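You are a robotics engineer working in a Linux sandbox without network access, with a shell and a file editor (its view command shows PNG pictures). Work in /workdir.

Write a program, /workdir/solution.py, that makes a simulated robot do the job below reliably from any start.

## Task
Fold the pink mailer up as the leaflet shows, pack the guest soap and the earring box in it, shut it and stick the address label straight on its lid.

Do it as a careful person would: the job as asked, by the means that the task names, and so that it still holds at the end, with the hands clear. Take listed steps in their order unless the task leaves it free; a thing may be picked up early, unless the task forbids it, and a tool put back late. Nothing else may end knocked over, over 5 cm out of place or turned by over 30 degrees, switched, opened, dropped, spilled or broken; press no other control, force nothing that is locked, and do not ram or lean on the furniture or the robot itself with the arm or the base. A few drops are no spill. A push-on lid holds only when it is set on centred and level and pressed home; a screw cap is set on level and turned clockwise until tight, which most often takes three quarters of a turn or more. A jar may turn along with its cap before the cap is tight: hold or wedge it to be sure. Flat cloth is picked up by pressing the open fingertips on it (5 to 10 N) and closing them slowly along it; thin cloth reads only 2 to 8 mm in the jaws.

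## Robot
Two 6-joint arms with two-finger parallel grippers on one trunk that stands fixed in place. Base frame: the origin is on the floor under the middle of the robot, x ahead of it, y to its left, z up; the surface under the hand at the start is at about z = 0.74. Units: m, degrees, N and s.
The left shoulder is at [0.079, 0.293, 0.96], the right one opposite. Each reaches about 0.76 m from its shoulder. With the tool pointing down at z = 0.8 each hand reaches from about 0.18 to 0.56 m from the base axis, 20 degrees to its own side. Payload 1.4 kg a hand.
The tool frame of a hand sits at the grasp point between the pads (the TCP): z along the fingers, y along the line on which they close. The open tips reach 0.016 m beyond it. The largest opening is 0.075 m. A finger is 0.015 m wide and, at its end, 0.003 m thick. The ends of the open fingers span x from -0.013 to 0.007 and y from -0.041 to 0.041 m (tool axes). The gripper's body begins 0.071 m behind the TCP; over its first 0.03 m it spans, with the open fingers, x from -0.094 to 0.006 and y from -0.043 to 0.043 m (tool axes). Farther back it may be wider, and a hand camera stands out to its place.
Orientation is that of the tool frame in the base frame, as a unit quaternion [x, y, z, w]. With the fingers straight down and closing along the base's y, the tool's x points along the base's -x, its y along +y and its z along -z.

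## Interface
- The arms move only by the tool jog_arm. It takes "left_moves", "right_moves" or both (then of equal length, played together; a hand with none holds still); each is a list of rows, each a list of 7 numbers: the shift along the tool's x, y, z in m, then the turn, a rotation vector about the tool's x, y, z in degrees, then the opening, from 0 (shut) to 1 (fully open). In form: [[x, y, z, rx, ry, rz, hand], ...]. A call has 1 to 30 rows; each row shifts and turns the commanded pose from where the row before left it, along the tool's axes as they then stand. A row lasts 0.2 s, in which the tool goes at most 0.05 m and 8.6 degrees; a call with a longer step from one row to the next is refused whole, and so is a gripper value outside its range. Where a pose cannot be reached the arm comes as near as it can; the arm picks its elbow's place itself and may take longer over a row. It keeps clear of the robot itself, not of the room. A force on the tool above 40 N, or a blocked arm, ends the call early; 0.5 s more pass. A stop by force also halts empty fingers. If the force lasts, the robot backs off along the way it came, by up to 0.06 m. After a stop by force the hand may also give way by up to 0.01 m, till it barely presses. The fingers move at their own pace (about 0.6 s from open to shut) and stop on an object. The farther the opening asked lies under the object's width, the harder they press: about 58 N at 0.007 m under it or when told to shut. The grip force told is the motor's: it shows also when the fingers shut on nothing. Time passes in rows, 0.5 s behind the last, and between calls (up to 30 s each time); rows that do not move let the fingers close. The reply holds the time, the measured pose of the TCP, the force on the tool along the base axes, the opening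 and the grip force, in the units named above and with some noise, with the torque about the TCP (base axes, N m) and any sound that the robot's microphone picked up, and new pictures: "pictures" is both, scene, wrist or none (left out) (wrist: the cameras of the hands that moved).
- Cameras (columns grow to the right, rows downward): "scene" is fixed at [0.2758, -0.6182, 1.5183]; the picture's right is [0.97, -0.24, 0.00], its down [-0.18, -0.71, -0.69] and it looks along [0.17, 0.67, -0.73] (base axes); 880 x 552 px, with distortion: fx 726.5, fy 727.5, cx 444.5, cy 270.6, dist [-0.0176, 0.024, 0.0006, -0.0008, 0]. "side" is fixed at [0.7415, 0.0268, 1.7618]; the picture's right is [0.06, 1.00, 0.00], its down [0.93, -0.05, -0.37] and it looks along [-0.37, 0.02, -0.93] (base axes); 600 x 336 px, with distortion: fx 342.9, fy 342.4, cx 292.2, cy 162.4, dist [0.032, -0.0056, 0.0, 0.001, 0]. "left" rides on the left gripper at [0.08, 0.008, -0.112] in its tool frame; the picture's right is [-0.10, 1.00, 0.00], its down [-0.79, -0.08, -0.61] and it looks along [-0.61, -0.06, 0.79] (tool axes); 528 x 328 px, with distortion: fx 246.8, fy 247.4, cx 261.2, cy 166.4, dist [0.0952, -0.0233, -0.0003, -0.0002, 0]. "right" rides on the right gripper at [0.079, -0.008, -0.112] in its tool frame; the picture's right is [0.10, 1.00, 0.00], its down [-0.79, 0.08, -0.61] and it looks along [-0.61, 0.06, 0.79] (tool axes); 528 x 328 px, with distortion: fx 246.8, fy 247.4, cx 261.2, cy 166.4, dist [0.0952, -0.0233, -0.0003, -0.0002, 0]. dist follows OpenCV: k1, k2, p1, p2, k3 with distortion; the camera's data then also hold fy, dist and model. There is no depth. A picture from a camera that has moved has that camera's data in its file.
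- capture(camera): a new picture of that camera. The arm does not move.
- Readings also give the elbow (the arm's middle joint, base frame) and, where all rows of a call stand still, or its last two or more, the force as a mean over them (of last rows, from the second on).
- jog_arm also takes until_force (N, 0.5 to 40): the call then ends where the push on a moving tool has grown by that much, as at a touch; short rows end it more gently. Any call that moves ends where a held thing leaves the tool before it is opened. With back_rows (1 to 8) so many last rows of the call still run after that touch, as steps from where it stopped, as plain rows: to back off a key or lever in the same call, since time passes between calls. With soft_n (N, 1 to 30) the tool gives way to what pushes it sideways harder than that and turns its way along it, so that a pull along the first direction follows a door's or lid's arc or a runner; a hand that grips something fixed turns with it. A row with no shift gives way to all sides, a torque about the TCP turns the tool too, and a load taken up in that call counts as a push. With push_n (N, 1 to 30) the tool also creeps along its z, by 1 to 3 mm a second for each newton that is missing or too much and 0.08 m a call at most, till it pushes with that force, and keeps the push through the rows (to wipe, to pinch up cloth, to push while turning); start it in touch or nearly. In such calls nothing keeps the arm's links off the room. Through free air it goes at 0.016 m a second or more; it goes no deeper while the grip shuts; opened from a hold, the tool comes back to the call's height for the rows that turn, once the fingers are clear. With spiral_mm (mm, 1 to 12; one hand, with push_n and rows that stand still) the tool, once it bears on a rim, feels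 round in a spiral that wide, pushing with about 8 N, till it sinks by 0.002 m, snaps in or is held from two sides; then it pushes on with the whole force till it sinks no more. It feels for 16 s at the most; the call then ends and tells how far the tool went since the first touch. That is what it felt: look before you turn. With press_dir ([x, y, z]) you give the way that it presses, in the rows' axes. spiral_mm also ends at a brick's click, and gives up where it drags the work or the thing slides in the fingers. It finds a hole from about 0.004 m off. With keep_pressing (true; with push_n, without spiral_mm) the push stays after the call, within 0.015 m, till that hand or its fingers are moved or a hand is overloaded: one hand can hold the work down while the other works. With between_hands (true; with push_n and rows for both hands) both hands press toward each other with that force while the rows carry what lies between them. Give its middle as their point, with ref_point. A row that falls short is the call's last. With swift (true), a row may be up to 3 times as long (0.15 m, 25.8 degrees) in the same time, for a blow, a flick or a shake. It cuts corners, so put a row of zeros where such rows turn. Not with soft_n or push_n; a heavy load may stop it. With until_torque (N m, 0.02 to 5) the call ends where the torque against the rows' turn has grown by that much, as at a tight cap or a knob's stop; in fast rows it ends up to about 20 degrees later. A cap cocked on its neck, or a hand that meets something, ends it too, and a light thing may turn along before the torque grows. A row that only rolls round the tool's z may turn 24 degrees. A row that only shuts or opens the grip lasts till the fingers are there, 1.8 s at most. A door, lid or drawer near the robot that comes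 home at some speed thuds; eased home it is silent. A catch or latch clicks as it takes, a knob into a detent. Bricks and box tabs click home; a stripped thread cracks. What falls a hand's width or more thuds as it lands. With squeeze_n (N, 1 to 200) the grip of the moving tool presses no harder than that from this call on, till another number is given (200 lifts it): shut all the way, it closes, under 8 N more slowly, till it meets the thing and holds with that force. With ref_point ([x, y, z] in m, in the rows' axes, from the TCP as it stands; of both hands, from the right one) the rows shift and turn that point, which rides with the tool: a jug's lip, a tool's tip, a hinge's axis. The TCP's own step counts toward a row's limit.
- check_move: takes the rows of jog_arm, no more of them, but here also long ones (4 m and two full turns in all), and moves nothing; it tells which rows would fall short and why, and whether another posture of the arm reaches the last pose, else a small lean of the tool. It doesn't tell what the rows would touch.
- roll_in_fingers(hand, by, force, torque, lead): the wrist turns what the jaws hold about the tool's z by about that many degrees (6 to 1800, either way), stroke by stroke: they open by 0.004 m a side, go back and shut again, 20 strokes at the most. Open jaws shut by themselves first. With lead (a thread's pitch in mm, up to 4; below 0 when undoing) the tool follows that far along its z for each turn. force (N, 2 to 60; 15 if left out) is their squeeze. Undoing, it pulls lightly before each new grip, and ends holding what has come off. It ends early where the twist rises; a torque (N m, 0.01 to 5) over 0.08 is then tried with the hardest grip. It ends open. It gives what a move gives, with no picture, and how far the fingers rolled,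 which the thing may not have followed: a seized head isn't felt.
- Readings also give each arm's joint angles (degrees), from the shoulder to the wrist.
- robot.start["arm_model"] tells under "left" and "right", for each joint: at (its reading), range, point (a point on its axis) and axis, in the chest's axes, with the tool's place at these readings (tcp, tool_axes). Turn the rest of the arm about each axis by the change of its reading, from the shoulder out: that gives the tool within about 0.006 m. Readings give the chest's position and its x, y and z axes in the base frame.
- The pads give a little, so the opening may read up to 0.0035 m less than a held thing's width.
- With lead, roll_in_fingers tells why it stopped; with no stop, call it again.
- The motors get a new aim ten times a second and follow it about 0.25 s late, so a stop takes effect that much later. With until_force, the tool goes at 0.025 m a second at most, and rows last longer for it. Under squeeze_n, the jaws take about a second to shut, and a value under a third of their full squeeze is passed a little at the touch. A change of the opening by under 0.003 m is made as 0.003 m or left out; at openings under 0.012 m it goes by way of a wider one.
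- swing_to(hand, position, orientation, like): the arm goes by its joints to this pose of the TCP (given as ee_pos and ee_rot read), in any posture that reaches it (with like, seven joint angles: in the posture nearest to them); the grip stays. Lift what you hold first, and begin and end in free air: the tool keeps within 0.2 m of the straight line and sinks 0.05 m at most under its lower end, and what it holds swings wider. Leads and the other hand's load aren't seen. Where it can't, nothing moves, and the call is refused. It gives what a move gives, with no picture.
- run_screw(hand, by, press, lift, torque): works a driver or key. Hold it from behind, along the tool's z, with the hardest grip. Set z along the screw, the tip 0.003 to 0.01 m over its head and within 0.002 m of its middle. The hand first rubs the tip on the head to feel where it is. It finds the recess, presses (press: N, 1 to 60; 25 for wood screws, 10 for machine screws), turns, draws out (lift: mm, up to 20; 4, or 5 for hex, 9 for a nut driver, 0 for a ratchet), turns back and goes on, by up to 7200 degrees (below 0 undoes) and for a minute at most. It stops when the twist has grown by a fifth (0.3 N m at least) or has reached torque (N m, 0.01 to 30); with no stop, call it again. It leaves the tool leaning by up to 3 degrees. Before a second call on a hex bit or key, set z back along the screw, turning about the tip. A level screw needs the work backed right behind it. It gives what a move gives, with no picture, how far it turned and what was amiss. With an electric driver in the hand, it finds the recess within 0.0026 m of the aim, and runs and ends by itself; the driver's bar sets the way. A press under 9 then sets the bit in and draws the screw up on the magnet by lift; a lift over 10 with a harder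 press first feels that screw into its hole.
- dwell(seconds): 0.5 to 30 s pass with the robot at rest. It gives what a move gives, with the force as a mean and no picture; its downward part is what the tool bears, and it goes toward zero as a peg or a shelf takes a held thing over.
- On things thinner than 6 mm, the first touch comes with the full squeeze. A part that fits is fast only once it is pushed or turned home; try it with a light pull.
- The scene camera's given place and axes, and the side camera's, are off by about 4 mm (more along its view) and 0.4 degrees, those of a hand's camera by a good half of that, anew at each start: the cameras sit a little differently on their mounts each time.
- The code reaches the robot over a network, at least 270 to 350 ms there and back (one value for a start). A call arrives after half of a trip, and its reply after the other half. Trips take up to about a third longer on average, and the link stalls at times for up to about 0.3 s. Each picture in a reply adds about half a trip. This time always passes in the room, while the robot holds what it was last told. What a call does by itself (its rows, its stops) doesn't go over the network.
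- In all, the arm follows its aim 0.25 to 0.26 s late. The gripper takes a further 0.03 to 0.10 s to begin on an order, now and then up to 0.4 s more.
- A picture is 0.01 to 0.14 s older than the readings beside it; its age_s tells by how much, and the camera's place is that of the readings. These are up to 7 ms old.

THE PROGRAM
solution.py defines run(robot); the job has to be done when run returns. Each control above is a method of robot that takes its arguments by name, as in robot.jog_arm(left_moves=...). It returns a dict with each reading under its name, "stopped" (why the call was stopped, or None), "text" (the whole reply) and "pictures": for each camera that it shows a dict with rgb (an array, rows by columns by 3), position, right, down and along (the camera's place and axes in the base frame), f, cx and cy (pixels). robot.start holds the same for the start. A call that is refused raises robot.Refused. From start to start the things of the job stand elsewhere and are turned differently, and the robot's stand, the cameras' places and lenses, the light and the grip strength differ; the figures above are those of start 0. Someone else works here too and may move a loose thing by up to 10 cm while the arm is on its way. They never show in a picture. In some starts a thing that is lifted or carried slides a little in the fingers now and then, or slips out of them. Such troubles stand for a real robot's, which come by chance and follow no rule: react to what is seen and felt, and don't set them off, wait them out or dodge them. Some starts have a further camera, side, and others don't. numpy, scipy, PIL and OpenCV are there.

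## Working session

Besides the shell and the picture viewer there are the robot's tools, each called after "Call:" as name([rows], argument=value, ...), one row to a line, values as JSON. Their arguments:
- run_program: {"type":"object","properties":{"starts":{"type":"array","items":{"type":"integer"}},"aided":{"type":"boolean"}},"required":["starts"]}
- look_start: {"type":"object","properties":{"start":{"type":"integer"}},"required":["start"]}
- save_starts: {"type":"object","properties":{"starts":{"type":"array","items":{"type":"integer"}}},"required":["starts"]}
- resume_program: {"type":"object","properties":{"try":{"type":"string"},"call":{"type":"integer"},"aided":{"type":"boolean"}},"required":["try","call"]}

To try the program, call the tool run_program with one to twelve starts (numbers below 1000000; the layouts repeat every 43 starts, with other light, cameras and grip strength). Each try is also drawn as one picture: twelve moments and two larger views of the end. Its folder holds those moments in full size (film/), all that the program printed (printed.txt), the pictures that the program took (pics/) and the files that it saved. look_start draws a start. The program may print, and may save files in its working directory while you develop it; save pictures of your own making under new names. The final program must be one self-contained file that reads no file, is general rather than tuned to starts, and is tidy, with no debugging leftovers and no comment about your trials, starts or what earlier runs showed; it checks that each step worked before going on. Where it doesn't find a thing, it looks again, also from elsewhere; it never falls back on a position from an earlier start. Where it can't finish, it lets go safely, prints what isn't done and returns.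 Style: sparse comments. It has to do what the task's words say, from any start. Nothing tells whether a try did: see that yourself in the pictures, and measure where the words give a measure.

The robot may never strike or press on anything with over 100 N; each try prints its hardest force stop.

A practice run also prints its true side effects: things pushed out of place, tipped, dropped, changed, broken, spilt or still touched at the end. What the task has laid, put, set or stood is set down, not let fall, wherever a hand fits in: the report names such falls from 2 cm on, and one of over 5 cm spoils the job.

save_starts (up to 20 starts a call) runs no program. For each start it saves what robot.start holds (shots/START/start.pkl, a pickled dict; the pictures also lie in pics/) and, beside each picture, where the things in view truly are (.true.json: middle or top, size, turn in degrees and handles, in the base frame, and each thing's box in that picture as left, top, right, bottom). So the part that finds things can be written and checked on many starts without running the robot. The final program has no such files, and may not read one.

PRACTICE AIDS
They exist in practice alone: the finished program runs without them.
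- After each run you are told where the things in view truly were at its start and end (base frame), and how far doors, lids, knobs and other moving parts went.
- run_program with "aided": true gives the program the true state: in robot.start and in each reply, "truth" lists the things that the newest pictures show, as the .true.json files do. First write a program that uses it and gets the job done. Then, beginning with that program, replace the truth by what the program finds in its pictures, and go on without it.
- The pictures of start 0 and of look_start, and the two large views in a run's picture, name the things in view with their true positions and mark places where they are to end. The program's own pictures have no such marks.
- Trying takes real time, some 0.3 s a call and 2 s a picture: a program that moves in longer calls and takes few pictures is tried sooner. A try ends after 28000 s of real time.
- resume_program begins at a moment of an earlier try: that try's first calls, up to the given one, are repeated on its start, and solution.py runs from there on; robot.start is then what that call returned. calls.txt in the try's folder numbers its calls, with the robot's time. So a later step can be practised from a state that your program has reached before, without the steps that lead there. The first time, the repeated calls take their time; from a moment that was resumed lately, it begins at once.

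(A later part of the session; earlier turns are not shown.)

```bash
cd /workdir; for d in runs/058*; do echo $d; grep -h "@" $d/log.txt | cut -c1-150; done
```

```text
runs/058_start0
  @grip 15 0 1
  @== corner
  @shut       tip[ 32.4 -18.4  78.7] F[-1 -2  4] M[-1  5  0] w0.2 (0, [75, 81], array([0, 0])) 0
  @roll       tip[ 33.8 -18.6  82. ] F[-1  1 -2] M[  7  14 -51] w0.2 (0, [75, 86], array([0, 0])) 0
  @roll       tip[ 32.1 -18.5  86. ] F[ 0  1 -4] M[  9  14 -20] w0.2 (0, [75, 92], array([-2,  1])) 0
  @3N         tip[ 32. -18.  87.] F[ 0 -2 -5] M[1 3 1] w0.2 (1, [75, 92], array([-2,  1])) 0
  @9N         tip[ 34.7 -12.1 109.4] F[ 0 -1 -3] M[-7 -1  4] w0.2 (23, [75, 114], array([6, 7])) 0
  @lifted     tip[ 33.8 -18.9 111.1] F[ 1  2 -3] M[ 6 -2  5] w0.2 (23, [75, 117], array([4, 0])) 0
  @RELEASED by corner
runs/058_start13
  @grip 15 0 -1
  @== tip
  @shut       tip[-33.7 -25.5  76.5] F[ 1  0 -3] M[0 2 2] w0.0 (0, [75, 76], array([0, 0])) 0
  @3N         tip[-32.9 -24.8  80.9] F[ 0  0 -3] M[-3  0  6] w0.0 (0, [75, 76], array([0, 0])) 0
  @9N         tip[-31.8 -22.7  93.2] F[-2  1 -3] M[-4  3  4] w0.0 (0, [75, 76], array([0, 0])) 0
  @== hook
  @narrow     tip[-32.6 -19.2  78.1] F[ 1 -2  3] M[ 0 -4 -5] w6.0 (0, [75, 76], array([0, 0])) 0
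  @hook       tip[-33.  -16.7  87.9] F[ 0  0 -2] M[-7 -4  4] w6.0 (0, [75, 84], array([0, 0])) 0
  @3N         tip[-32.8 -17.3  85.6] F[-1  1 -2] M[ 6  3 -4] w6.0 (0, [75, 81], array([0, 0])) 0
  @9N         tip[-32.2 -16.2  90.6] F[-1  0 -3] M[-6  3  6] w6.0 (0, [75, 87], array([1, 0])) 0
  @== deep
  @shut       tip[-32.9 -13.3  81.1] F[-2 -1  2] M[  7 -11 -26] w0.0 (0, [75, 81], array([0, 0])) 0
  @3N         tip[-33.  -13.3  82.2] F[-4  0 -3] M[ 5 -1 -8] w0.0 (0, [75, 81], array([0, 0])) 0
  @9N         tip[-33.2 -13.   82.8] F[-1 -1 -5] M[-16  -3 -26] w0.0 (0, [75, 81], array([0, 0])) 0
  @== low
  @down       tip[-33.8 -18.1  72.8] F[ 3 -1  3] M[-4 -1  5] w24.0 (0, [75, 76], array([0, 0])) 0
  @shut       tip[-32.  -17.4  81.1] F[ 0 -1  5] M[ 9 -3 21] w0.0 (0, [75, 80], array([0, 0])) 0
  @3N         tip[-31.9 -17.2  81.9] F[ 3 -3  4] M[ 3 -1 29] w0.0 (0, [75, 81], array([0, 0])) 0
  @9N         tip[-31.9 -16.7  83. ] F[ 2 -3  0] M[-10   9  22] w0.0 (0, [75, 81], array([0, 0])) 0
  @== yaw
  @shut       tip[-30.6 -18.   82.1] F[0 1 0] M[ 5  3 11] w0.0 (0, [75, 81], array([0, 0])) 0
  @yaw        tip[-31.1 -17.9  81.6] F[-2  2  2] M[  6   2 -26] w0.0 (0, [75, 81], array([0, 0])) 0
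  @yaw        tip[-30.3 -18.2  81.6] F[ 4 -4  4] M[ 6 -4 27] w0.0 (0, [75, 81], array([0, 0])) 0
  @3N         tip[-30.2 -18.1  82.7] F[ 3 -3  0] M[ 0 -1 20] w0.0 (0, [75, 81], array([0, 0])) 0
  @9N         tip[-30.4 -17.9  84.2] F[ 5 -1 -4] M[-9 11 20] w0.0 (0, [75, 82], array([0, 0])) 0
  @== base
  @shut       tip[-30.2 -20.1  80.8] F[ 0 -7  2] M[ 9  9 19] w0.0 (0, [75, 79], array([0, 0])) 0
  @3N         tip[-29.8 -20.2  82.3] F[-4 -3 -2] M[ -1  -8 -20] w0.0 (0, [75, 80], array([0, 0])) 0
  @9N         tip[-30.2 -19.7  85.4] F[ 2 -5 -3] M[-13  15   5] w0.0 (0, [75, 83], array([0, 0])) 0
  @== high
  @up         tip[-32.6 -18.5  82.9] F[-2  1 -4] M[5 4 0] w24.1 (0, [75, 76], array([0, 1])) 0
  @shut       tip[-32.7 -18.9  83. ] F[0 2 0] M[4 4 4] w0.0 (0, [75, 81], array([0, 1])) 0
  @3N         tip[-32.9 -18.7  84. ] F[ 0  1 -1] M[-5  9 -3] w0.0 (0, [75, 82], array([0, 1])) 0
  @9N         tip[-33.3 -18.5  85.1] F[ 0  0 -6] M[-20   8  -6] w0.0 (0, [75, 82], array([0, 1])) 0
  @== rise
  @rise       tip[-32.7 -18.   83.6] F[ 1 -2 -3] M[-15   8   6] w0.0 (0, [75, 82], array([0, 1])) 0
  @3N         tip[-32.4 -18.3  82.9] F[ 3 -1  1] M[-3  8 12] w0.0 (0, [75, 81], array([0, 1])) 0
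  @9N         tip[-32.  -17.3  83.9] F[-1  0 -6] M[-10   9  17] w0.0 (0, [75, 82], array([0, 1])) 0
  @== corner
  @shut       tip[-33.1 -18.   81.6] F[ 2 -1  3] M[ 1  0 27] w0.0 (0, [75, 81], array([0, 1])) 0
  @roll       tip[-33.3 -18.6  84. ] F[-1  3  0] M[  8 -16  12] w0.0 (0, [75, 86], array([1, 0])) 0
  @roll       tip[-31.7 -18.8  86.8] F[-2  4 -2] M[  9 -12   3] w0.0 (0, [75, 92], array([2, 1])) 0
  @3N         tip[-31.6 -18.2  87.8] F[ 0  0 -3] M[-5 -3  2] w0.0 (2, [75, 93], array([2, 1])) 0
  @9N         tip[-34.7 -15.1 102.7] F[ 0  0 -2] M[-7 -4 -4] w0.0 (17, [75, 107], array([-4,  5])) 0
  @lifted     tip[-34.7 -18.2 112.3] F[-1  2 -3] M[11 -4 -3] w0.0 (23, [75, 117], array([-5,  2])) 0
  @RELEASED by corner
runs/058_start18
  @grip 15 -30 -1
  @== hook
  @narrow     tip[-27.4 -21.7  78.4] F[ 1 -1  2] M[ 9 -2 -3] w6.0 (0, [75, 81], array([0, 0])) 0
  @hook       tip[-24.5 -22.7  85.6] F[ 1 -2  0] M[-2  7  4] w4.1 (10, [75, 89], array([ 4, -2])) 0
  @shut       tip[-24.7 -22.8  85.6] F[ 0 -1  1] M[-4  1  6] w0.1 (12, [75, 90], array([ 3, -1])) 0
  @lifted     tip[-27.6 -21.6 102.5] F[ 0  2 -3] M[ 5  1 -5] w0.1 (24, [76, 109], array([ 1, -3])) 0
  @RELEASED by hook
runs/058_start20
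  @grip 15 0 1
  @== high
  @up         tip[ 30.6 -19.5  82.5] F[ 2  2 -4] M[ 10 -10   4] w23.9 (0, [75, 76], array([0, 0])) 0
  @shut       tip[ 30.6 -20.4  80.2] F[2 0 0] M[ 1  0 12] w0.0 (0, [75, 82], array([0, 0])) 0
  @3N         tip[ 29.6 -19.1  86.8] F[ 1  0 -1] M[-4  0  4] w0.0 (10, [75, 88], array([-1,  2])) 0
  @lifted     tip[ 30.9 -19.7 106.4] F[ 3  2 -5] M[5 4 6] w0.0 (23, [77, 110], array([ 0, -1])) 0
  @RELEASED by high
runs/058_start25
  @grip 15 0 -1
  @== deep
  @shut       tip[-31.8 -14.9  77.1] F[-1 -1  0] M[ -9  -8 -62] w0.0 (0, [75, 82], array([0, 0])) 0
  @3N         tip[-31.8 -14.8  77.6] F[-1 -1 -1] M[-14   1 -58] w0.0 (0, [75, 82], array([0, 0])) 0
  @9N         tip[-31.6 -14.6  78.4] F[ 0 -2 -4] M[-25  13 -23] w0.0 (0, [75, 82], array([0, 0])) 0
  @== low
  @down       tip[-33.4 -18.9  72.6] F[ 2 -1  2] M[-1 -8  2] w24.1 (0, [75, 76], array([0, 0])) 0
  @shut       tip[-33.1 -18.5  76.8] F[ 5 -2  4] M[-1  9 17] w0.0 (0, [75, 81], array([0, 0])) 0
  @3N         tip[-32.4 -18.2  77.4] F[ 0 -2  1] M[-3  3 13] w0.0 (0, [75, 81], array([0, 0])) 0
  @9N         tip[-32.7 -18.4  78.5] F[ 1 -2 -3] M[-14   8  25] w0.0 (0, [75, 81], array([0, 0])) 0
  @== yaw
  @shut       tip[-32.2 -18.8  77.9] F[-3  2  0] M[  5  -4 -17] w0.0 (0, [75, 81], array([0, 0])) 0
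  @yaw        tip[-32.6 -18.8  77.6] F[-3  2  0] M[  5   5 -34] w0.0 (1, [75, 82], array([0, 0])) 0
  @yaw        tip[-36. -18.  78.] F[ 4 -1  3] M[-3  5  5] w0.0 (1, [75, 82], array([ 0, -5])) 0
  @3N         tip[-32.8 -18.6  81.3] F[ 4 -1  3] M[-8  1  5] w0.0 (6, [75, 85], array([ 3, -6])) 0
  @lifted     tip[-32.7 -18.5 102. ] F[-2  2 -3] M[ 7  1 -5] w0.0 (22, [77, 108], array([ 3, -9])) 0
  @RELEASED by yaw
runs/058_start36
  @grip 15 -15 -1
  @== low
  @down       tip[-28.8 -19.1  72. ] F[ 1 -2  2] M[-1 -2 -5] w24.0 (0, [75, 76], array([0, 0])) 0
  @shut       tip[-28.8 -18.8  75.1] F[-2 -1  2] M[ -4  -7 -52] w0.0 (0, [75, 81], array([0, 0])) 0
  @3N         tip[-29.1 -18.9  75.7] F[-1 -1  1] M[ -7  -6 -54] w0.0 (0, [75, 81], array([0, 0])) 0
  @9N         tip[-28.3 -18.5  76.2] F[ 1 -4 -3] M[-20  13   0] w0.0 (0, [75, 81], array([0, 0])) 0
  @== yaw
  @shut       tip[-29.2 -18.4  75.7] F[ 3  0 -1] M[ 6 18 50] w0.0 (0, [75, 81], array([0, 0])) 0
  @yaw        tip[-29.3 -18.3  75.8] F[-3  2  0] M[ -6   2 -60] w0.0 (0, [75, 81], array([0, 0])) 0
  @yaw        tip[-28.3 -19.2  76.2] F[ 6 -3  2] M[ 1  7 59] w0.0 (0, [75, 82], array([0, 0])) 0
  @3N         tip[-28.6 -19.6  76.9] F[ 2 -1 -2] M[-8 14 57] w0.0 (0, [75, 82], array([0, 0])) 0
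  @9N         tip[-27.4 -20.   77.5] F[ 4 -5 -4] M[-28  10  49] w0.0 (0, [75, 82], array([0, 0])) 0
  @== base
  @shut       tip[-28.2 -18.7  76.1] F[-1  2  0] M[-1 -6 -3] w0.0 (0, [75, 81], array([-1,  1])) 0
  @3N         tip[-27.9 -18.8  76.5] F[-1  0 -2] M[-8  3 -7] w0.0 (0, [75, 81], array([-1,  1])) 0
  @9N         tip[-27.6 -19.1  77.3] F[-2 -1 -6] M[-20   6 -12] w0.0 (0, [75, 81], array([-1,  1])) 0
  @== high
  @up         tip[-29.3 -18.   83.6] F[-1  1 -3] M[ 9  7 -7] w24.3 (0, [75, 77], array([-1,  1])) 0
  @shut       tip[-28.2 -19.7  82.1] F[-1 -1  0] M[ 0 -4 -5] w0.0 (8, [75, 87], array([-1,  1])) 0
  @lifted     tip[-29.6 -18.8 107.9] F[-2  1 -3] M[ 5  6 -1] w0.0 (23, [82, 115], array([-2,  0])) 0
  @RELEASED by high
runs/058_start4
  @grip 15 0 -1
  @== rise
  @rise       tip[-31.9 -19.5  77.5] F[ 3 -6 -1] M[-16  26  54] w0.0 (0, [75, 81], array([0, 0])) 0
  @3N         tip[-32.7 -20.6  76.3] F[ 3 -2  2] M[-12  17  54] w0.0 (0, [75, 81], array([0, 0])) 0
  @9N         tip[-33.3 -20.2  77.8] F[ 3 -4 -3] M[-23  26  51] w0.0 (0, [75, 81], array([0, 0])) 0
  @== corner
  @shut       tip[-33.  -19.5  75.7] F[ 1 -2  1] M[ 4  9 -6] w0.0 (0, [75, 81], array([0, 0])) 0
  @roll       tip[-33.6 -19.4  79.2] F[ 3  3 -5] M[ 9  0 47] w0.0 (0, [75, 86], array([0, 0])) 0
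  @roll       tip[-33.3 -20.1  83.6] F[ 0  2 -4] M[ 0 -8 -5] w0.0 (4, [75, 94], array([ 0, -1])) 0
  @lifted     tip[-35.4 -19.2 109.9] F[-1  3 -4] M[ 9  4 -6] w0.0 (25, [75, 120], array([-5,  0])) 0
  @RELEASED by corner
runs/058_start6
  @grip 15 30 1
  @== light
  @shut       tip[ 29.4 -19.6  79.9] F[ 5 -2 -1] M[-1  5  3] w0.2 (0, [75, 81], array([0, 0])) 0
  @3N         tip[ 29.3 -19.6  80.5] F[ 5 -1 -2] M[-5 -4  9] w0.2 (0, [75, 81], array([0, 0])) 0
  @9N         tip[ 29.6 -19.1  81.6] F[-6 -1 -4] M[ -9 -14 -21] w0.2 (0, [75, 82], array([0, 0])) 0
  @== tip
  @shut       tip[ 29.  -25.7  81.4] F[4 1 0] M[ 3  3 32] w0.0 (0, [75, 81], array([0, 0])) 0
  @3N         tip[ 29.4 -25.7  84.7] F[-1  1  1] M[-2 -6 30] w0.0 (7, [75, 85], array([0, 0])) 0
  @lifted     tip[ 28.9 -25.9 105.2] F[ 1  0 -4] M[ 5 -5  0] w0.0 (22, [76, 107], array([ 1, -4])) 0
  @RELEASED by tip
```

```bash
cd /workdir; sed -n 481,860p dev/job.py
```

```text
    def astray(self, goal, shift, turn):
        d = inv(self.M) @ goal
        return np.linalg.norm(d[:2, 3]) > shift or abs(yaw_of(d)) > turn

    def haul(self, goal, *strokes):
        """Slides the mailer to the goal by what the strokes' fingers hold."""
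        for _ in range(2):
            if self.astray(goal, 10, 3):
                T = inv(self.M) @ goal
                for stroke in strokes:
                    stroke.to(at(T, stroke.p), T[:3, :3] @ stroke.R, force=-2 * Z, step=14).wait(1)
                self.M = goal
                self.watch(*strokes)
                for stroke in strokes:
                    stroke.rebase(True)

    def square(self):
        hand = "right" if self.angles["right back ear"] > 70 else "left"
        stroke, _ = self.take_back_ear(hand, self.angles["back"], (34, 31), 0)
        self.haul(self.work, stroke)
        self.run(stroke.to(gap=36).wait(1).by(vec(0, -10, 55), step=25))

    def turn_back(self, stroke, by, steps=10, force=3):
        T = about(vec(0, 51.5, CARD / 2), X * by / steps)
        for _ in range(steps):
            stroke.to(at(T, stroke.p), T[:3, :3] @ stroke.R, force=-force * Z)

    def trim_back(self, stroke):
        """Leaves the lid leaning back a little, so that its wings stay clear of the side flaps."""
        for _ in range(4):
            lack = 85.5 - self.angles["back"] - np.clip(self.angles["lid"], -2, 5)
            if abs(lack) < 1.3:
                return
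            self.turn_back(stroke, np.clip(1.2 * lack, -8, 15), 2, 14)
            self.angles["back"] += np.clip(lack, -6, 12)
            self.watch(stroke.wait(1))

    def raise_back(self, hand):
        """Turns the back wall up by its ears, hand over hand; this hand ends holding it down."""
        angle = self.angles["back"] * (self.angles["back"] > 28)
        first, lean = self.take_back_ear(OTHER[hand], angle, (34, 31), 0)
        if not angle:
            self.haul(self.work, first)
        turn = max(0, 56 - lean - angle)
        self.turn_back(first, turn)
        self.angles.update(base=0, back=angle + turn)
        self.watch(first, unsure=["back"])
        second, _ = self.take_back_ear(hand, self.angles["back"], (38, 27), 4)
        self.haul(self.place_for(*ROLLING), first.rebase(True), second)
        self.run(first.to(gap=36).wait(1).by(vec(0, -12, 50), step=25))
        self.turn_back(second, 91 - self.angles["back"])
        self.angles["back"] = 86
        self.watch(second.to(force=-14 * Z, rows=2), self.aside(OTHER[hand]), unsure=["back", "lid"])
        if self.angles["back"] < 84:
            self.turn_back(second, min(20, 93 - self.angles["back"]))
            self.angles["back"] = 86
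        self.watch(second.to(force=-16 * Z, rows=2).wait(1))
        return second

    def trim_front(self, hand):
        """Nudges the front wall upright, so that its ears leave room for the side walls' tops."""
        s = SIDE[hand]
        for force in (1.5, 3, 5):
            stroke = Stroke(self, hand, rot(X * 24) @ upright(-s * X, 25)).arrive((s * 40, -78, 46), 80)
            self.run(stroke.to((s * 40, -53, 46), force=force * Y, step=7).wait(2))
            self.watch(stroke.to((s * 40, -80, 52), step=10).by(vec(s * 40, 0, 50), step=25))
            if self.angles["front"] > 86:
                return

    def roll_side(self, hand):
        """Scoops a side flap up and turns its inner wall over the ears, down into the box."""
        s = SIDE[hand]
        crease, R = Crease((s * 93.3, 18), -s * X, 61), upright(Y, 48)
        low, self.clicks = np.clip(self.angles[hand + " wall"] - 9, 4, 40), 0
        stroke = Stroke(self, hand, crease.tilted(R, 42), crease.inward).arrive(crease.arc(low, 146), 125)
        self.run(stroke.to(crease.arc(low, 112)))
        for angle, radius, gap in ((25, 110, 0), (40, 110, 0), (54, 108, 10), (68, 103, 30), (82, 98, 50), (94, 95, 62)):
            if angle > low:
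                stroke.to(crease.arc(angle, radius), gap=gap, step=16)
        self.run(stroke.to(crease.point(24, 92), gap=70).to(crease.point(40, 78), crease.tilted(R, 40), 70))
        for u, z, tilt, gap in ((50, 57, 24, 63), (49, 36, 10, 56), (40, 25, 2, 46), (29, 22, 0, 35)):
            stroke.to(crease.point(u, z), crease.tilted(R, tilt), gap)
        self.run(stroke, squeeze_n=200)
        self.angles.update(zip(side_creases(hand), (89, 84, 94)))
        self.watch(stroke.to(crease.point(21, 21) - 4 * Y, upright(Y, 44), 25, rows=2).wait(1), unsure=[hand + " wall"])
        if self.angles[hand + " wall"] < 72 and not self.clicks:
            raise Trouble("a side wall did not come up")
        stroke.p, stroke.finger = stroke.p + s * X * stroke.gap / 2, 0
        return stroke

    def side_bend(self, hand):
        return sum(self.angles[name] for name in side_creases(hand))

    def astride_side(self, hand):
        """Sets the fingers astride a side, rolling it first unless it already hangs in the box."""
        if self.angles[hand + " wall"] < 60 or self.side_bend(hand) < 215:
            return self.roll_side(hand)
        s, self.clicks = SIDE[hand], 0
        stroke = Stroke(self, hand, upright(Y, 44), gap=62).arrive((s * 90, 0, 85), 125)
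        self.run(stroke.to((s * 90, 14, 45)).to((s * 88, 14, 21), gap=25).wait(1))
        return stroke

    def shut_on_side(self, stroke, squeeze, force=4):
        stroke.gap = 0
        stroke.to(stroke.p * (0, 1, 1) + SIDE[stroke.hand] * 90 * X).wait(2)
        self.run(stroke.to(force=-force * Z, rows=2).wait(2), squeeze_n=squeeze)
        return self.clicks

    def stroke_side(self, stroke, squeeze, roll):
        """Strokes down with a light pinch, which draws the inner wall along till its tab clicks home."""
        s = SIDE[stroke.hand]
        self.run(stroke.to(rows=2).wait(2), squeeze_n=squeeze)
        R = rot(-s * roll * Y) @ stroke.R
        for force in (1.1 * squeeze, 1.1 * squeeze + 5):
            stroke.by(-5 * Z, R=R, force=-force * Z, moment=-s * Y * 0.04 * squeeze * (roll > 0), rows=4)
            self.run(stroke.wait(1))
        stroke.rebase(True).R = rot(s * roll * Y) @ stroke.R
        self.run(stroke.to(force=-10 * Z, rows=2).wait(2), squeeze_n=200)
        return self.clicks

    def lock_side(self, stroke, roll=0):
        """Pinches the two walls of a side together and strokes down, till the tab clicks into its slot."""
        pinch, squeeze = ((14, 4), 14) if roll else ((200, 10), 10)
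        if self.shut_on_side(stroke, *pinch) or stroke.hand in self.locked or self.stroke_side(stroke, squeeze, roll):
            self.locked.add(stroke.hand)

    def relock_side(self, stroke, roll=0):
        if stroke.hand not in self.locked:
            self.clicks = 0
            stroke.to(rows=1).to(gap=21).wait(2).to((SIDE[stroke.hand] * 87, 14, 32 if roll else 21), upright(Y, 44), step=8)
            self.run(stroke.wait(1))
            self.lock_side(stroke, roll)

    def let_go(self, stroke, gap=30):
        stroke.to(rows=1).to(gap=gap).wait(1)
        self.run(stroke.by(vec(0, -16, 75), step=25))

    def first_side(self):
        hold = self.raise_back("right")
        self.trim_front("left")
        self.trim_back(hold.rebase(True))
        stroke = self.roll_side("left")
        self.lock_side(stroke)
        if not self.locked:
            self.turn_back(hold, -3, 2, 16)
            self.run(hold.wait(1))
            self.relock_side(stroke)
        self.let_go(hold)
        return stroke

    def build_walls(self):
        hand = max(HANDS, key=self.side_bend)
        if self.side_bend(hand) < 215 or self.angles["back"] < 78:
            first = self.first_side()
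        else:
            first = self.astride_side(hand)
            self.lock_side(first)
        self.locate()
        second = self.astride_side(OTHER[first.hand])
        self.lock_side(second)
        for roll, stroke in itertools.product((0, 7, 0), (second, first)):
            self.relock_side(stroke, roll)
        self.locate()
        if len(self.locked) == 2:
            self.haul(self.place_for(*CLOSING), first.rebase(True), second.rebase(True))
        for stroke in (first, second):
            self.let_go(stroke, 24 if stroke.hand in self.locked else 50)

    def in_panel(self, name):
        return panel_poses(self.angles)[name]

    def lid_axes(self, hand, lean):
        """Tool axes that close across the standing lid, with the fingers leaning in from the hand's side."""
        s = SIDE[hand]
        return self.in_panel("lid")[:3, :3] @ facing(vec(-s * sin(lean), -cos(lean), 0), vec(-s, 1, 0))

    def hold_lid(self, hand):
        """Pinches the standing lid from the side. Returns the stroke and its way out."""
        s, F, wing = SIDE[hand], self.in_panel("lid"), self.angles[hand + " wing"]
        if wing > 40:
            return self.fold_wing(hand, None)
        bulge = 45 * sin(max(wing, 0))
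        way = [(at(F, (s * x, y, 1.5 + share * bulge / 2)), self.lid_axes(hand, lean), 44 + share * bulge)
               for x, y, lean, share in ((152, 200, 48, 1), (108, 168, 52, 1), (64, 154, 68, 0))]
        stroke = Stroke(self, hand, way[0][1], gap=way[0][2]).arrive(way[0][0], 140)
        stroke.to(*way[1], step=20).to(*way[2], step=20)
        self.watch(stroke.to(gap=0).wait(1), squeeze_n=200)
        return stroke, [(None, None, 40), *way[1::-1]]

    def flap_keys(self, hand, hinge, out, lean, radius):
        """For a flap of the standing lid: its direction at an angle, and the key of a fingertip that sweeps it."""
        F = self.in_panel("lid")
        along = lambda angle: F[:3, :3] @ (out * cos(angle) + Z * sin(angle))

        def key(angle, more=0, gap=0):
            R = rot(X * np.interp(angle, (-12, 70), (18, 0))) @ self.lid_axes(hand, np.interp(angle, (75, 140), (50, lean)))
            return at(F, (*hinge, CARD / 2)) + (radius + more) * along(angle), R, gap

        return along, key

    def leave(self, stroke, way):
        for key in way:
            stroke.to(*key, step=18)
        self.run(stroke)
        self.angles[stroke.hand + " wing"] = min(self.angles[stroke.hand + " wing"], 93)

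    def fold_tuck(self):
        holder, way_out = self.hold_lid("left")
        along, key = self.flap_keys("right", (30, 212.1), Y, 55, 36)
        push = 4.5 if self.angles["tuck"] < 12 else 3
        p, R, _ = key(-24, 56)
        stroke = Stroke(self, "right", R).arrive(p, 110).wait(1).to(*key(-38, 10), step=18)
        for angle, more, share in ((-14, 0, 0.3), (6, -1, 0.6), (28, 0, 0.9), (48, 3, 1)):
            stroke.to(*key(angle, more), force=share * push * along(90))
        self.brace(holder, stroke.wait(1), 0.7)
        self.angles["tuck"] = 40
        self.watch(stroke, holder, unsure=["tuck"])
        if self.angles["tuck"] < 22:
            self.chase(stroke, holder, 11)
        for angle in (68, 90, 112):
            stroke.to(*key(angle, 1), force=push * along(angle + 90))
        self.brace(holder, stroke.wait(1), 0.7)
        self.run(stroke, holder)
        self.angles["tuck"] = 62
        self.run(stroke.to(*key(100)).to(*key(70, 6), step=18).to(*key(28, 46), step=18), holder.to(rows=2))
        self.leave(holder, way_out)

    def fold_wing(self, hand, holder):
        """Sweeps a wing over and pinches it flat to the lid. Returns the stroke and its way out."""
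        s, others = SIDE[hand], [holder] if holder else []
        for push in (1.2, 3):
            along, key = self.flap_keys(hand, (s * 82.1, 156), s * X, 70, 32)
            p, R, _ = key(-24, 44)
            stroke = Stroke(self, hand, R, along(90)).arrive(p, 110).to(*key(-36, 8), step=18)
            for angle, more, gap, share in ((-12, 0, 0, 0.3), (8, -1, 18, 0.6), (30, 0, 34, 0.9), (51, 1, 50, 1)):
                stroke.to(*key(angle, more, gap), force=share * push * along(90))
            for angle, gap, share in ((72, 56, 0.8), (92, 58, 0.5), (110, 56, 0.2), (125, 48, 0)):
                stroke.to(*key(angle, 1, gap), force=push * (share * along(90) - (1 - share) * along(0)))
            for other in others:
                self.brace(other, stroke, 0.8)
            self.run(stroke, *others)
            stroke.to(*key(150, 0, 24)).gap = 0
            self.run(stroke.to(*key(175), rows=2).wait(2), *(other.to(rows=2) for other in others), squeeze_n=200)
            way_out = [key(*k) for k in ((140, 0, 32), (105, 4, 46), (70, 10, 52), (28, 50, 52))]
            if self.width(hand) > 4.2:
                self.angles[hand + " wing"] = 175
                self.loose.discard(hand + " wing")
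                return stroke, way_out
            self.leave(stroke, way_out)
        raise Trouble("a wing did not fold")

    def fold_wings(self):
        hands = [hand for hand in HANDS[::-1] if self.angles[hand + " wing"] < 78]
        holder, way_out = self.hold_lid(OTHER[hands[0]])
        for hand in hands:
            folder = self.fold_wing(hand, holder)
            self.leave(holder, way_out)
            holder, way_out = folder
            self.locate()
        self.leave(holder, way_out)

    def pin_wall(self, hand):
        """Shut fingers, leaning away from the lid's way, that press on the top of a side wall."""
        s = SIDE[hand]
        stroke = Stroke(self, hand, facing(leaning((-s * X, 32), (Y, 15)), Y)).arrive((s * 99, -30, 86), 120)
        self.watch(stroke.to((s * 87, -30, 76)).wait(1), self.aside(OTHER[hand]), squeeze_n=200)
        for _ in range(2):
            miss = np.clip(vec(s * 87, 0, 0) - stroke.reached(), -5, 5) * X
            self.run(stroke.to(vec(s * 87, -30, LID - 5) + miss, step=6).wait(1))
            self.run(stroke.rebase().to(force=-16 * Z - s * 0.5 * X, rows=2).wait(1))
            if stroke.reached()[2] > LID - 11:
                return stroke
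            self.watch(stroke.to(rows=1).to((s * 87, -30, 76), step=8).wait(1))
        raise Trouble("the fingers slid off a side wall")

    def open_lid(self, hand):
        """Pushes a lid that has sunk with its tuck flap outside back up, by that flap's edge."""
        s, pin = SIDE[hand], self.pin_wall(OTHER[hand])
        lid = Crease((s * -20, 51.5), Y, 100)
        _, y, z = at(self.in_panel("tuck"), (0, 267, 0)) - lid.point(0, LID)
        radius, start = np.hypot(y, z), np.degrees(np.arctan2(z, -y))
        edge = lambda angle, radius: lid.arc(max(angle, 8), radius) + (LID - 12) * Z
        stroke = Stroke(self, hand, upright(-s * X, 25)).arrive(edge(start, radius) - 20 * Y, 190)
        stroke.to(edge(start, radius)).to(edge(start + 3, min(radius - 8, 116)), force=2 * Y, step=6)
        for angle in np.linspace(start + 8, min(114 - self.lid_angle(), 88), 6):
            stroke.to(edge(angle, 116), force=2 * Y)
        self.run(stroke.wait(4))
        self.angles.update(lid=12, tuck=68)
        self.run(stroke.by(vec(0, -35, 10)).by(vec(0, -35, 20), step=20), pin.to(force=pin.force * Z, rows=2))
        self.run(pin.to(rows=2).by(vec(-s * 20, 0, 20)))

    def shut_lid(self, hand):
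        """Pinches lid and tuck flap together and steers the flap in behind the front wall."""
        s, R = SIDE[hand], upright(-SIDE[hand] * X, 38)
        pin = self.pin_wall(OTHER[hand])
        lid0, tuck0 = self.lid_angle(), np.clip(self.angles["tuck"], 45, 90)

        def key(lid, tuck, gap, radius=38, share=1):
            """The front finger on the flap, with the force that both creases need."""
            tilt, F = rot(X * max(0, lid - 32, -1.3 * lid)), panel_poses({"back": 90, "lid": lid, "tuck": tuck})["tuck"]
            push = 4 * max(0, tuck - tuck0) / radius
            drag = (4 * min(lid - lid0, 12 + 0.45 * lid) - push * (radius + 100 * cos(tuck))) / (100 * sin(tuck))
            force = share * F[:3, :3] @ (push * Z + max(drag, -0.5 * push) * Y)
            return at(F, (-s * 30, 212.1 + radius, 0)) + tilt[:, 1] * gap / 2, tilt @ R, gap, force

        p, axes, *_ = key(lid0, tuck0, 56, 33)
        stroke = Stroke(self, hand, axes, gap=56).arrive(p + 30 * Z, 205).wait(1).to(p)
        stroke.to(*key(lid0, max(80, tuck0), 56, 34), step=8).to(*key(lid0, 100, 56, 36), step=8)
        self.angles.update(lid=self.angles["lid"] + 6, tuck=108)
        self.watch(stroke.to(*key(lid0 + 3, 118, 56), step=8).wait(1), unsure=["lid", "tuck"])
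        if self.angles["tuck"] < 78:
            self.run(stroke.by(50 * Z))
            raise Trouble("the finger missed the tuck flap")
        for angle in np.linspace(lid0 + 6, 30, 5):
            stroke.to(*key(angle, 118, 56))
        self.brace(pin, stroke.wait(1), 0.5)
        self.run(stroke, pin)
        stroke.gap = 0
        for angle, rows in ((30, 5), (36, 1), (42, 1), (48, 1), (53, 1), (58, 1), (62, 1), (67, 2)):
            p, axes, _, force = key(angle, 114, 42, share=0.5)
            stroke.to(p, axes, 0, force, step=9, rows=rows)
        self.brace(pin, stroke.wait(1), 0.5)
        self.run(stroke, pin, squeeze_n=9)
        self.angles.update(lid=72, tuck=102)
        stroke.rebase(True).gap = self.width(hand)
        self.run(stroke.to(gap=stroke.gap + 14, rows=2).wait(1).by(-45 * stroke.R[:, 2], step=15), pin.to(force=pin.force * Z, rows=2))
        self.run(pin.to(rows=2).by(vec(-s * 20, 0, 20)))

    def press_lid(self):
        """Presses a lid whose flaps are in home along its front edge, with both hands, till its crease has set."""
        lid = min(90, self.lid_angle())
        pins = [self.pin(hand, on_lid(lid, 52 * s), 0, 130, lean=33, tilt=0, above=22, down=False) for hand, s in SIDE.items()]
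        self.run(*pins, squeeze_n=200)
        for pin in pins:
            for angle in np.linspace(lid, 90, 4):
                pin.to(on_lid(angle, 52 * SIDE[pin.hand]), force=-3 * Z, step=8)
        self.run(*(pin.wait(1) for pin in pins))
        self.run(*(pin.rebase().to(force=-14 * Z, rows=4).wait(2) for pin in pins))
        self.reply = self.robot.dwell(seconds=20)
        self.angles.update(lid=89, tuck=92)
        self.run(*(pin.to(rows=2).by(15 * Z, step=5).by(40 * Z, step=20) for pin in pins))

    def lid_angle(self):
        return self.angles["lid"] + self.angles["back"] - 90

    def tucked(self):
        return self.lid_angle() > 62 and (self.lid_angle() > 70 or self.angles["tuck"] > 88)

    def close_lid(self):
        if self.tucked():
            self.press_lid()
        elif self.lid_angle() > 22:
            self.open_lid("left")
        else:
            self.keep_box()
            self.shut_lid("left")

    def grips(self, name, leans, skews=(0,)):
        """Frames on a thing (the jaws close along X) and leans with which the left hand reaches it."""
        width, length, _ = SIZES[name]
        others = [P[:3, 3] for other, P in self.things.items() if other != name]
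        for skew, lean in itertools.product(skews, leans):
            frames = [self.things[name] @ pose(R=rot(Z * (turn + skew))) for turn in range(0, 360, 90 if width == length else 180)]
            crowding = lambda F: sum(max(0, 50 - np.linalg.norm(at(F, (x, 4, 0)) - p)) for p in others for x in (-42, 42))
            for F in sorted(frames, key=lambda F: abs(wrap(yaw_of(F) + 120)) + 8 * crowding(F)):
                if self.reaches("left", *(placed(F, (0, 4, z), upright(Y, lean)) for z in (6, 60)), room=10):
                    yield F, lean

    def take(self, name, leans, skews=(0,)):
        """Picks a thing up a little. Returns the stroke and the hand's lean."""
        score, near = 0, False
        for _ in range(4):
            F, lean = next(self.grips(name, leans, skews), (None, None))
            if F is None:
                raise Unreachable(f"the {name} is out of reach")
            stroke = Stroke(self, "left", upright(Y, lean), gap=OPEN, frame=F).arrive((0, 4, 42), 42 if score > 0.5 else 100)
            self.run(stroke.wait(1), pictures="wrist", squeeze_n=200)
            before = self.things[name]
            score, P = find_block([self.look("left")], name, SIZES[name], 0, before[:2, 3], 110)
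```

```bash
cd /workdir; sed -n 861,1166p dev/job.py
```

```text
            if near and score <= 0.5:
                break
            self.things[name] = turned_like(P if score > 0.5 else self.seek(name, [], before), before, name)
            near = np.linalg.norm((inv(before) @ self.things[name])[:2, 3]) < 9
            if near and score > 0.5:
                break
        else:
            raise Trouble(f"the {name} does not stay put")
        stroke.frame = self.things[name] @ inv(before) @ F
        self.run(stroke.to((0, 4, 30)).to((0, 4, 6)).wait(1))
        stroke.gap = 0
        self.run(stroke.wait(6), squeeze_n=13)
        self.check_hold(name, self.run(stroke.by(Z * 30).wait(1)))
        return stroke, lean

    def holds(self, name):
        return self.gap["left"] < 10 and abs(self.width("left") - SIZES[name][0] - 2) < 8

    def check_hold(self, name, kept):
        if not kept or not self.holds(name):
            raise Trouble(f"the {name} is not in the fingers")

    def put(self, name, stroke, height):
        self.check_hold(name, self.run(stroke.to((0, 4, height + 16), step=14).to((0, 4, height + 6), force=-2 * Z, step=5).wait(1)))
        self.things[name] = stroke.M
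        self.run(stroke.rebase().to(rows=1).to(gap=self.width("left") + 10, rows=1).wait(3))

    def in_the_way(self, P, way):
        shapes = [np.array(panel[3], np.float32) for panel in PANELS.values()]
        points = [tuple(at(inv(M), P[:3, 3])[:2]) for M in way]
        return max(cv2.pointPolygonTest(shape, p, True) for shape in shapes for p in points) > -62

    def park(self, name, way):
        """Sets a thing down where the blank will not touch it and where it can be taken for packing."""
        others = [P[:3, 3] for other, P in self.things.items() if other != name]
        spots = [flat_pose(x, y, 0) for y in (330, 365, 400, 435, 470) for x in (390, 440, 490, 540)]
        spot = min(spots, key=lambda P: 100 * self.in_the_way(P, way) + sum(max(0, 105 - np.linalg.norm(P[:3, 3] - p)) for p in others))
        stroke, lean = self.take(name, (10, 20, 0, 30, -12, 40, -24, 50), (0, 15, -15, 30, -30))
        for F in (spot @ pose(R=rot(Z * yaw)) for yaw in (-110, -90, -135, -70, -160, -45)):
            if self.reaches("left", *(placed(F, (0, 4, z), upright(Y, a)) for z in (6, 60) for a in (lean, PACK_LEAN)), room=10):
                break
        else:
            F = stroke.M
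        stroke = Stroke(self, "left", stroke.R, frame=F).arrive((0, 4, 36), 36)
        self.put(name, stroke, 0)
        self.run(stroke.by(Z * 45, step=23), squeeze_n=200)

    def pack(self, name):
        if self.inside(name):
            return self.shift_back(name)
        self.run(self.away("right"))
        if not any(self.grips(name, [PACK_LEAN])):
            self.park(name, [self.M])
        taken, _ = self.take(name, [PACK_LEAN])
        try:
            self.lay_in(name, taken.R)
        except (Blocked, Unreachable):
            if self.holds(name):
                self.put(name, taken.arrive((0, 4, 36), 85), 0)
            raise

    def lay_in(self, name, R):
        place = pose(PACKING[name])
        stroke = Stroke(self, "left", R, frame=self.M @ place).arrive((-195 - place[0, 3], 0, 38), 36)
        self.check_hold(name, self.run(stroke.by(Z * 44, step=22), pictures="wrist"))
        self.locate()
        stroke.frame = self.M @ place
        self.check_hold(name, self.run(stroke.to((0, -10, 82), step=35).to((0, 4, 76)).wait(1)))
        stroke.frame = stroke.frame @ pose(np.clip(stroke.p - stroke.reached(), -4, 4) * (1, 1, 0))
        self.put(name, stroke, CARD)
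        self.run(stroke.to((0, -6, 80), step=20).by(vec(0, -45, 25), step=26), squeeze_n=200)

    def inside(self, name):
        """Where a thing lies in the mailer, or None."""
        score, P = find_block([self.look(hand) for hand in HANDS], name, (*SIZES[name][:2], 0), CARD + 18, self.M[:2, 3], 90)
        place = (inv(self.M) @ P)[:2, 3]
        if score > 0.35 and (abs(place) < (70, 36)).all():
            self.things[name] = turned_like(P, self.M, name)
            return tuple(place)

    def packed(self, name):
        """Whether a thing is in the mailer and leaves room for the tuck flap behind the front wall."""
        place = self.inside(name)
        return bool(place) and place[1] - SIZES[name][1] / 2 > -43

    def shift_back(self, name):
        P = self.things[name]
        stroke = Stroke(self, "left", upright(Y, PACK_LEAN), gap=SIZES[name][0] + 14, frame=P).arrive((0, -6, 85), 110)
        self.run(stroke.to((0, 4, 60)).to((0, 4, CARD + 7)).wait(1), self.away("right"))
        stroke.gap = 0
        self.run(stroke.wait(4), squeeze_n=13)
        stroke.by(8 * Z).frame = self.M @ pose(((inv(self.M) @ P)[0, 3], PACKING[name][1], 0))
        self.put(name, stroke, CARD)
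        self.run(stroke.to((0, -6, 80), step=20).by(vec(0, -45, 25), step=26), squeeze_n=200)

    def intrusion(self, P):
        """How deep points lie in the feeder or the leaflet."""
        F, L = at(inv(self.feeder), P), at(inv(self.leaflet), P)
        feeder = np.minimum(60 - abs(F[..., 0]), 68 - abs(F[..., 1] - 41))
        return np.maximum(feeder, np.minimum(200 - abs(L[..., 0]), L[..., 1]))

    def place_for(self, zone, least, turn):
        """The place within both arms' reach, near the middle, at which the zone stays clear."""
        places = [flat_pose(x, y, turn - 90) for x in range(int(max(least, min(self.edge + 85, 420))), 441, 5) for y in range(-40, 131, 10) if x + 0.8 * y < 505]
        remote = lambda x, y: np.hypot(x - 402, y - 10) / 7 + 0.6 * max(0, 388 - x)
        return min(places, key=lambda M: remote(*M[:2, 3]) + max(0, self.intrusion(at(M, zone)).max() + 12))

    def way_to(self, goal, cell=20, notch=7.5):
        """Poses of the flat blank from here to the goal, on which it brushes against as little as possible."""
        steps = np.arange(-8, 10), np.arange(-17, 15), np.arange(0, 360, notch)
        x, y, yaw = goal[0, 3] + cell * steps[0], goal[1, 3] + cell * steps[1], yaw_of(goal) + steps[2]
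        turned = np.array([OUTLINE[::5, 0] @ rot(Z * a).T for a in yaw])
        toll = np.full((len(x), len(y), len(yaw)), 1e6)
        for i, j in itertools.product(range(1, len(x) - 1), range(1, len(y) - 1)):
            P = turned + (x[i], y[j], TABLE)
            depth = np.maximum(self.intrusion(P), 80 - P[..., 0]).max(1)
            remote = max(0, np.hypot(x[i] - 60, abs(y[j]) + 212) - 575) + max(0, min(goal[0, 3], self.M[0, 3]) - 20 - x[i])
            remote += 2 * max(0, min(self.edge + 115, goal[0, 3]) - x[i])
            toll[i, j] = np.maximum(depth + 20, 0) ** 2 / 300 + remote / 15
        length = np.linalg.norm(np.indices((3, 3, 3)) - 1, axis=0)
        cost = np.full(toll.shape, 1e9)
        cost[8, 17, 0] = 0
        for _ in range(60):
            cost = np.minimum(cost, grey_erosion(cost, structure=-length, mode="wrap") + toll)
        node = (np.clip(abs(x - self.M[0, 3]).argmin(), 1, len(x) - 2), np.clip(abs(y - self.M[1, 3]).argmin(), 1, len(y) - 2),
                int(np.round((yaw_of(self.M) - yaw_of(goal)) / notch)))
        track = [node]
        while cost[node[0], node[1], node[2] % len(yaw)] > 0:
            near = cost[node[0] - 1:node[0] + 2, node[1] - 1:node[1] + 2].take(node[2] + np.arange(-1, 2), 2, mode="wrap") + length
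            near[1, 1, 1] = np.inf
            node = tuple(np.add(node, np.unravel_index(near.argmin(), near.shape)) - 1)
            track.append(node)
        track = np.array([(x[i], y[j], yaw_of(goal) + k * notch) for i, j, k in track])
        track[0] = *self.M[:2, 3], track[0, 2] + wrap(yaw_of(self.M) - track[0, 2])
        for _ in range(3):
            track[1:-1] = (track[:-2] + track[1:-1] + track[2:]) / 3
        return [flat_pose(*node) for node in track]

    def slide(self, way, pads, presses, lean):
        """Two fingertips press on the mailer at the pads and take it through the places in way."""
        start, strokes = self.M, []
        for hand, p, press in zip(HANDS, pads, presses):
            R = start[:3, :3].T @ self.slide_axes(hand, [at(M, p) for M in (start, *way)], lean)
            strokes.append(Stroke(self, hand, R, frame=start).arrive(p - 14 * unit(press), 90 + p[2] / 2))
            strokes[-1].to(p + 1.5 * unit(press), force=0.7 * press, step=6).wait(1)
        self.run(*strokes)
        for first in range(0, len(way), 5):
            part = way[first:first + 5]
            for stroke, p, press in zip(strokes, pads, presses):
                if press[2]:
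                    stroke.touched(CARD)
                for T in inv(start) @ np.array(part):
                    lead = (1.5 - 0.3 * press[2]) * unit((at(T, p) - stroke.p) * (1, 1, 0) + 1e-6)
                    stroke.to(at(T, p), force=lead + T[:3, :3] @ press, step=15)
            self.M = part[-1]
            self.watch(*(stroke.wait(1) for stroke in strokes))
            if self.astray(part[-1], 30, 12):
                break
        for stroke, press in zip(strokes, presses):
            stroke.stay()
            stroke.to(force=press * Z, rows=2).to(rows=2).by(-14 * unit(T[:3, :3] @ press), step=14)
        self.run(*strokes)

    def slide_axes(self, hand, tips, lean):
        """Tool axes that reach all the tips and keep the hand's camera and body off the feeder and the leaflet."""
        far, inward = max(tips, key=lambda t: np.linalg.norm((t - self.arms[hand].points[0])[:2])), SIDE[hand] * Y

        def crowding(R):
            cameras, bodies = (np.array(tips) + R @ (part - TIP) for part in (vec(88, 0, -124), vec(-75, 0, -90)))
            leaflet = at(inv(self.leaflet), bodies)[:, 1].max() - 12
            return max(-42, leaflet, np.minimum(self.intrusion(cameras), TABLE + FEEDER - cameras[:, 2]).max())

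        poses = [placed(np.eye(4), far + Z * 30, facing(leaning((inward, lean)), inward + share * X)) for share in (0, 1, 3)]
        first = self.eased(hand, poses[0])[:3, :3]
        return first if crowding(first) == -42 else min((self.eased(hand, T)[:3, :3] for T in poses), key=crowding)

    def leg(self, way, pads):
        """How many places of the way the hands can follow with their fingertips on these pads."""
        for count, M in enumerate([self.M, *way]):
            left, right = tips = at(M, pads)
            spans = [np.linalg.norm((tip - self.arms[hand].points[0])[:2]) for hand, tip in zip(HANDS, tips)]
            if left[1] - right[1] < 165 or tips[:, 0].min() < max(self.edge + 22, 270) or max(spans) > 590 \
                    or min(spans) < 295 or abs(yaw_of(inv(self.M) @ M)) > 65:
                return count - 1
        return len(way)

    def bring_blank(self):
        way = self.way_to(self.work)
        for name in self.things:
            if self.in_the_way(self.things[name], way[1:] + [self.work]):
                self.park(name, way)
                self.clear()
        way = way[1:] or [self.work]
        pairs = [np.array(pair) for pair in itertools.permutations(PADS, 2) if np.linalg.norm(pair[0] - pair[1]) > 270]
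        pads = max(pairs, key=lambda pads: self.leg(way, pads) + np.ptp(at(self.M, pads)[:, 1]) / 800 + np.linalg.norm(pads[0] - pads[1]) / 800)
        if self.leg(way, pads) < 1:
            raise Unreachable("the blank is out of reach")
        self.slide(way[:self.leg(way, pads)], pads, [-10 * Z] * 2, 12)

    def bring_box(self, goal):
        turn, shift = np.clip(wrap(yaw_of(goal) - yaw_of(self.M)), -60, 60), goal[:3, 3] - self.M[:3, 3]
        count = int(max(abs(turn) / 5, np.linalg.norm(shift) / 12, 2))
        self.slide([pose(self.M[:3, 3] + s * shift, rot(Z * s * turn) @ self.M[:3, :3])
                    for s in np.arange(1, count + 1) / count], [vec(s * 98, 0, 48) for s in (-1, 1)], [4 * X, -4 * X], 20)

    def survey(self):
        """Looks over the table for its edge, the leaflet, the things and the label."""
        views = []
        for x, lean in ((295, 0), (380, 27)):
            paths = {h: self.cross(h, self.eased(h, placed(flat_pose(x, -s * 280, -90), (0, 0, 240), upright(Y, lean))), TABLE + 140)
                     for h, s in SIDE.items()}
            self.play(paths, dict.fromkeys(HANDS, 0), rest=1, pictures="both")
            views += [self.look(h) for h in HANDS]
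        grid = table_grid((760, 0), 330, 6, 0)
        seen = sum(evidence(view, "paper", grid) * (evidence(view, "card", grid) < 0) for view in views)
        _, M = match(np.clip(seen, -1, 1) * (grid[..., 0] > 540), grid, [rectangle(200, 40)], range(-105, -74, 3), 30)
        self.leaflet = M @ pose(-40 * Y)
        views += [self.look("scene"), View(self.robot.start["pictures"]["scene"], self.tints.get("scene", CARD_TINT))]
        self.edge = table_edge(views) + 12
        self.things = {name: self.seek(name, views) for name in PACKING}
        self.feeder = self.seek("label", views)

    def seek(self, name, views, guess=None):
        """Finds a thing or the label on its side of the table, and looks again from elsewhere till it is sure."""
        hand, base, yaws = ("right", FEEDER, range(-130, -49, 8)) if name == "label" else ("left", 0, range(0, 180, 10))
        s, best = -SIDE[hand], (0.45, None)
        find = lambda views: find_block(views, name, SIZES[name], base, (450, s * 290), 250, yaws)
        if views:
            score, guess = find(views)
            if score > 0.72:
                return guess
        above = np.clip(guess[0, 3] - 25, 280, 560), np.clip(s * guess[1, 3], 150, 450)
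        for x, y in (above, (400, 330), (300, 350), (520, 250), (430, 430), (380, 170)):
            y = max(y, (s * self.M[1, 3] + 225) * (self.angles["back"] > 60))
            T = self.eased(hand, placed(flat_pose(x, s * y, -90), (0, 0, 200), upright(Y, 8)))
            self.play({hand: self.rise(hand, TABLE + 130)}, {hand: self.gap[hand]})
            self.play({hand: self.swing(hand, T)}, {hand: 0}, rest=2, pictures="wrist")
            best = max(best, find([self.look(hand)]), key=lambda found: found[0])
            if best[0] > 0.58:
                break
        if best[1] is None:
            raise Trouble(f"the {name} is not to be found")
        return best[1]

    def until(self, done, step, *args, creases=(), tries=3):
        """Repeats a step, which may bend these creases, till it is seen to have worked."""
        why = "it did not take"
        for _ in range(tries):
            if done():
                return
            try:
                step(*args)
            except Trouble as trouble:
                why = self.note(trouble)
            self.clear(*creases)
        if not done():
            raise Trouble(f"{step.__name__.replace('_', ' ')} failed: {why}")

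    def crease(self, name, angle, step, *args, also=(), tries=4):
        self.until(lambda: self.angles[name] > angle, step, *args, creases=[name, *also], tries=tries)

    def keep_near(self, goal, shift, turn, step, *args):
        """Brings the mailer back if it has strayed; the work goes on even where that does not quite succeed."""
        for _ in range(3):
            if self.astray(goal, shift, turn):
                try:
                    step(*args)
                except Trouble as trouble:
                    self.note(trouble)
                self.clear()

    def prepare(self):
        for tries_left in (2, 1, 0):
            self.find_blank()
            if self.calibrate():
                break
            if not tries_left:
                raise Trouble("the blank is not to be seen")
            self.run(*(self.away(hand) for hand in HANDS))
        self.survey()
        self.clear()

    def arrange(self):
        self.work = self.place_for(*CREASING)
        ready = lambda: not self.astray(self.work, 28, 10) and not any(self.in_the_way(P, [self.work]) for P in self.things.values())
        self.until(ready, self.bring_blank, tries=10)

    def make_creases(self):
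        for hand in HANDS[::-1]:
            self.crease(hand + " back ear", 70, self.fold_back_ear, hand)
            self.keep_near(self.work, 35, 12, self.square)
        self.until(lambda: self.angles["base"] + self.angles["back"] > 9, self.crease_back, "right", creases=["base", "back"])
        self.crease("front", 80, self.fold_front, "left", also=["left front ear", "right front ear"])
        self.keep_near(self.work, 25, 7, self.square)
        for hand in HANDS:
            self.crease(hand + " front ear", 68, self.fold_front_ear, hand)
        self.keep_near(self.work, 25, 7, self.square)
        for hand in HANDS:
            self.crease(hand + " wall", 15, self.crease_side, hand)

    def make_walls(self):
        try:
            self.until(lambda: len(self.locked) == 2, self.build_walls, creases=side_creases(*HANDS) + ["lid"])
        except Trouble:
            if any(self.angles[hand + " wall"] < 82 or self.side_bend(hand) < 245 for hand in HANDS):
                raise
```

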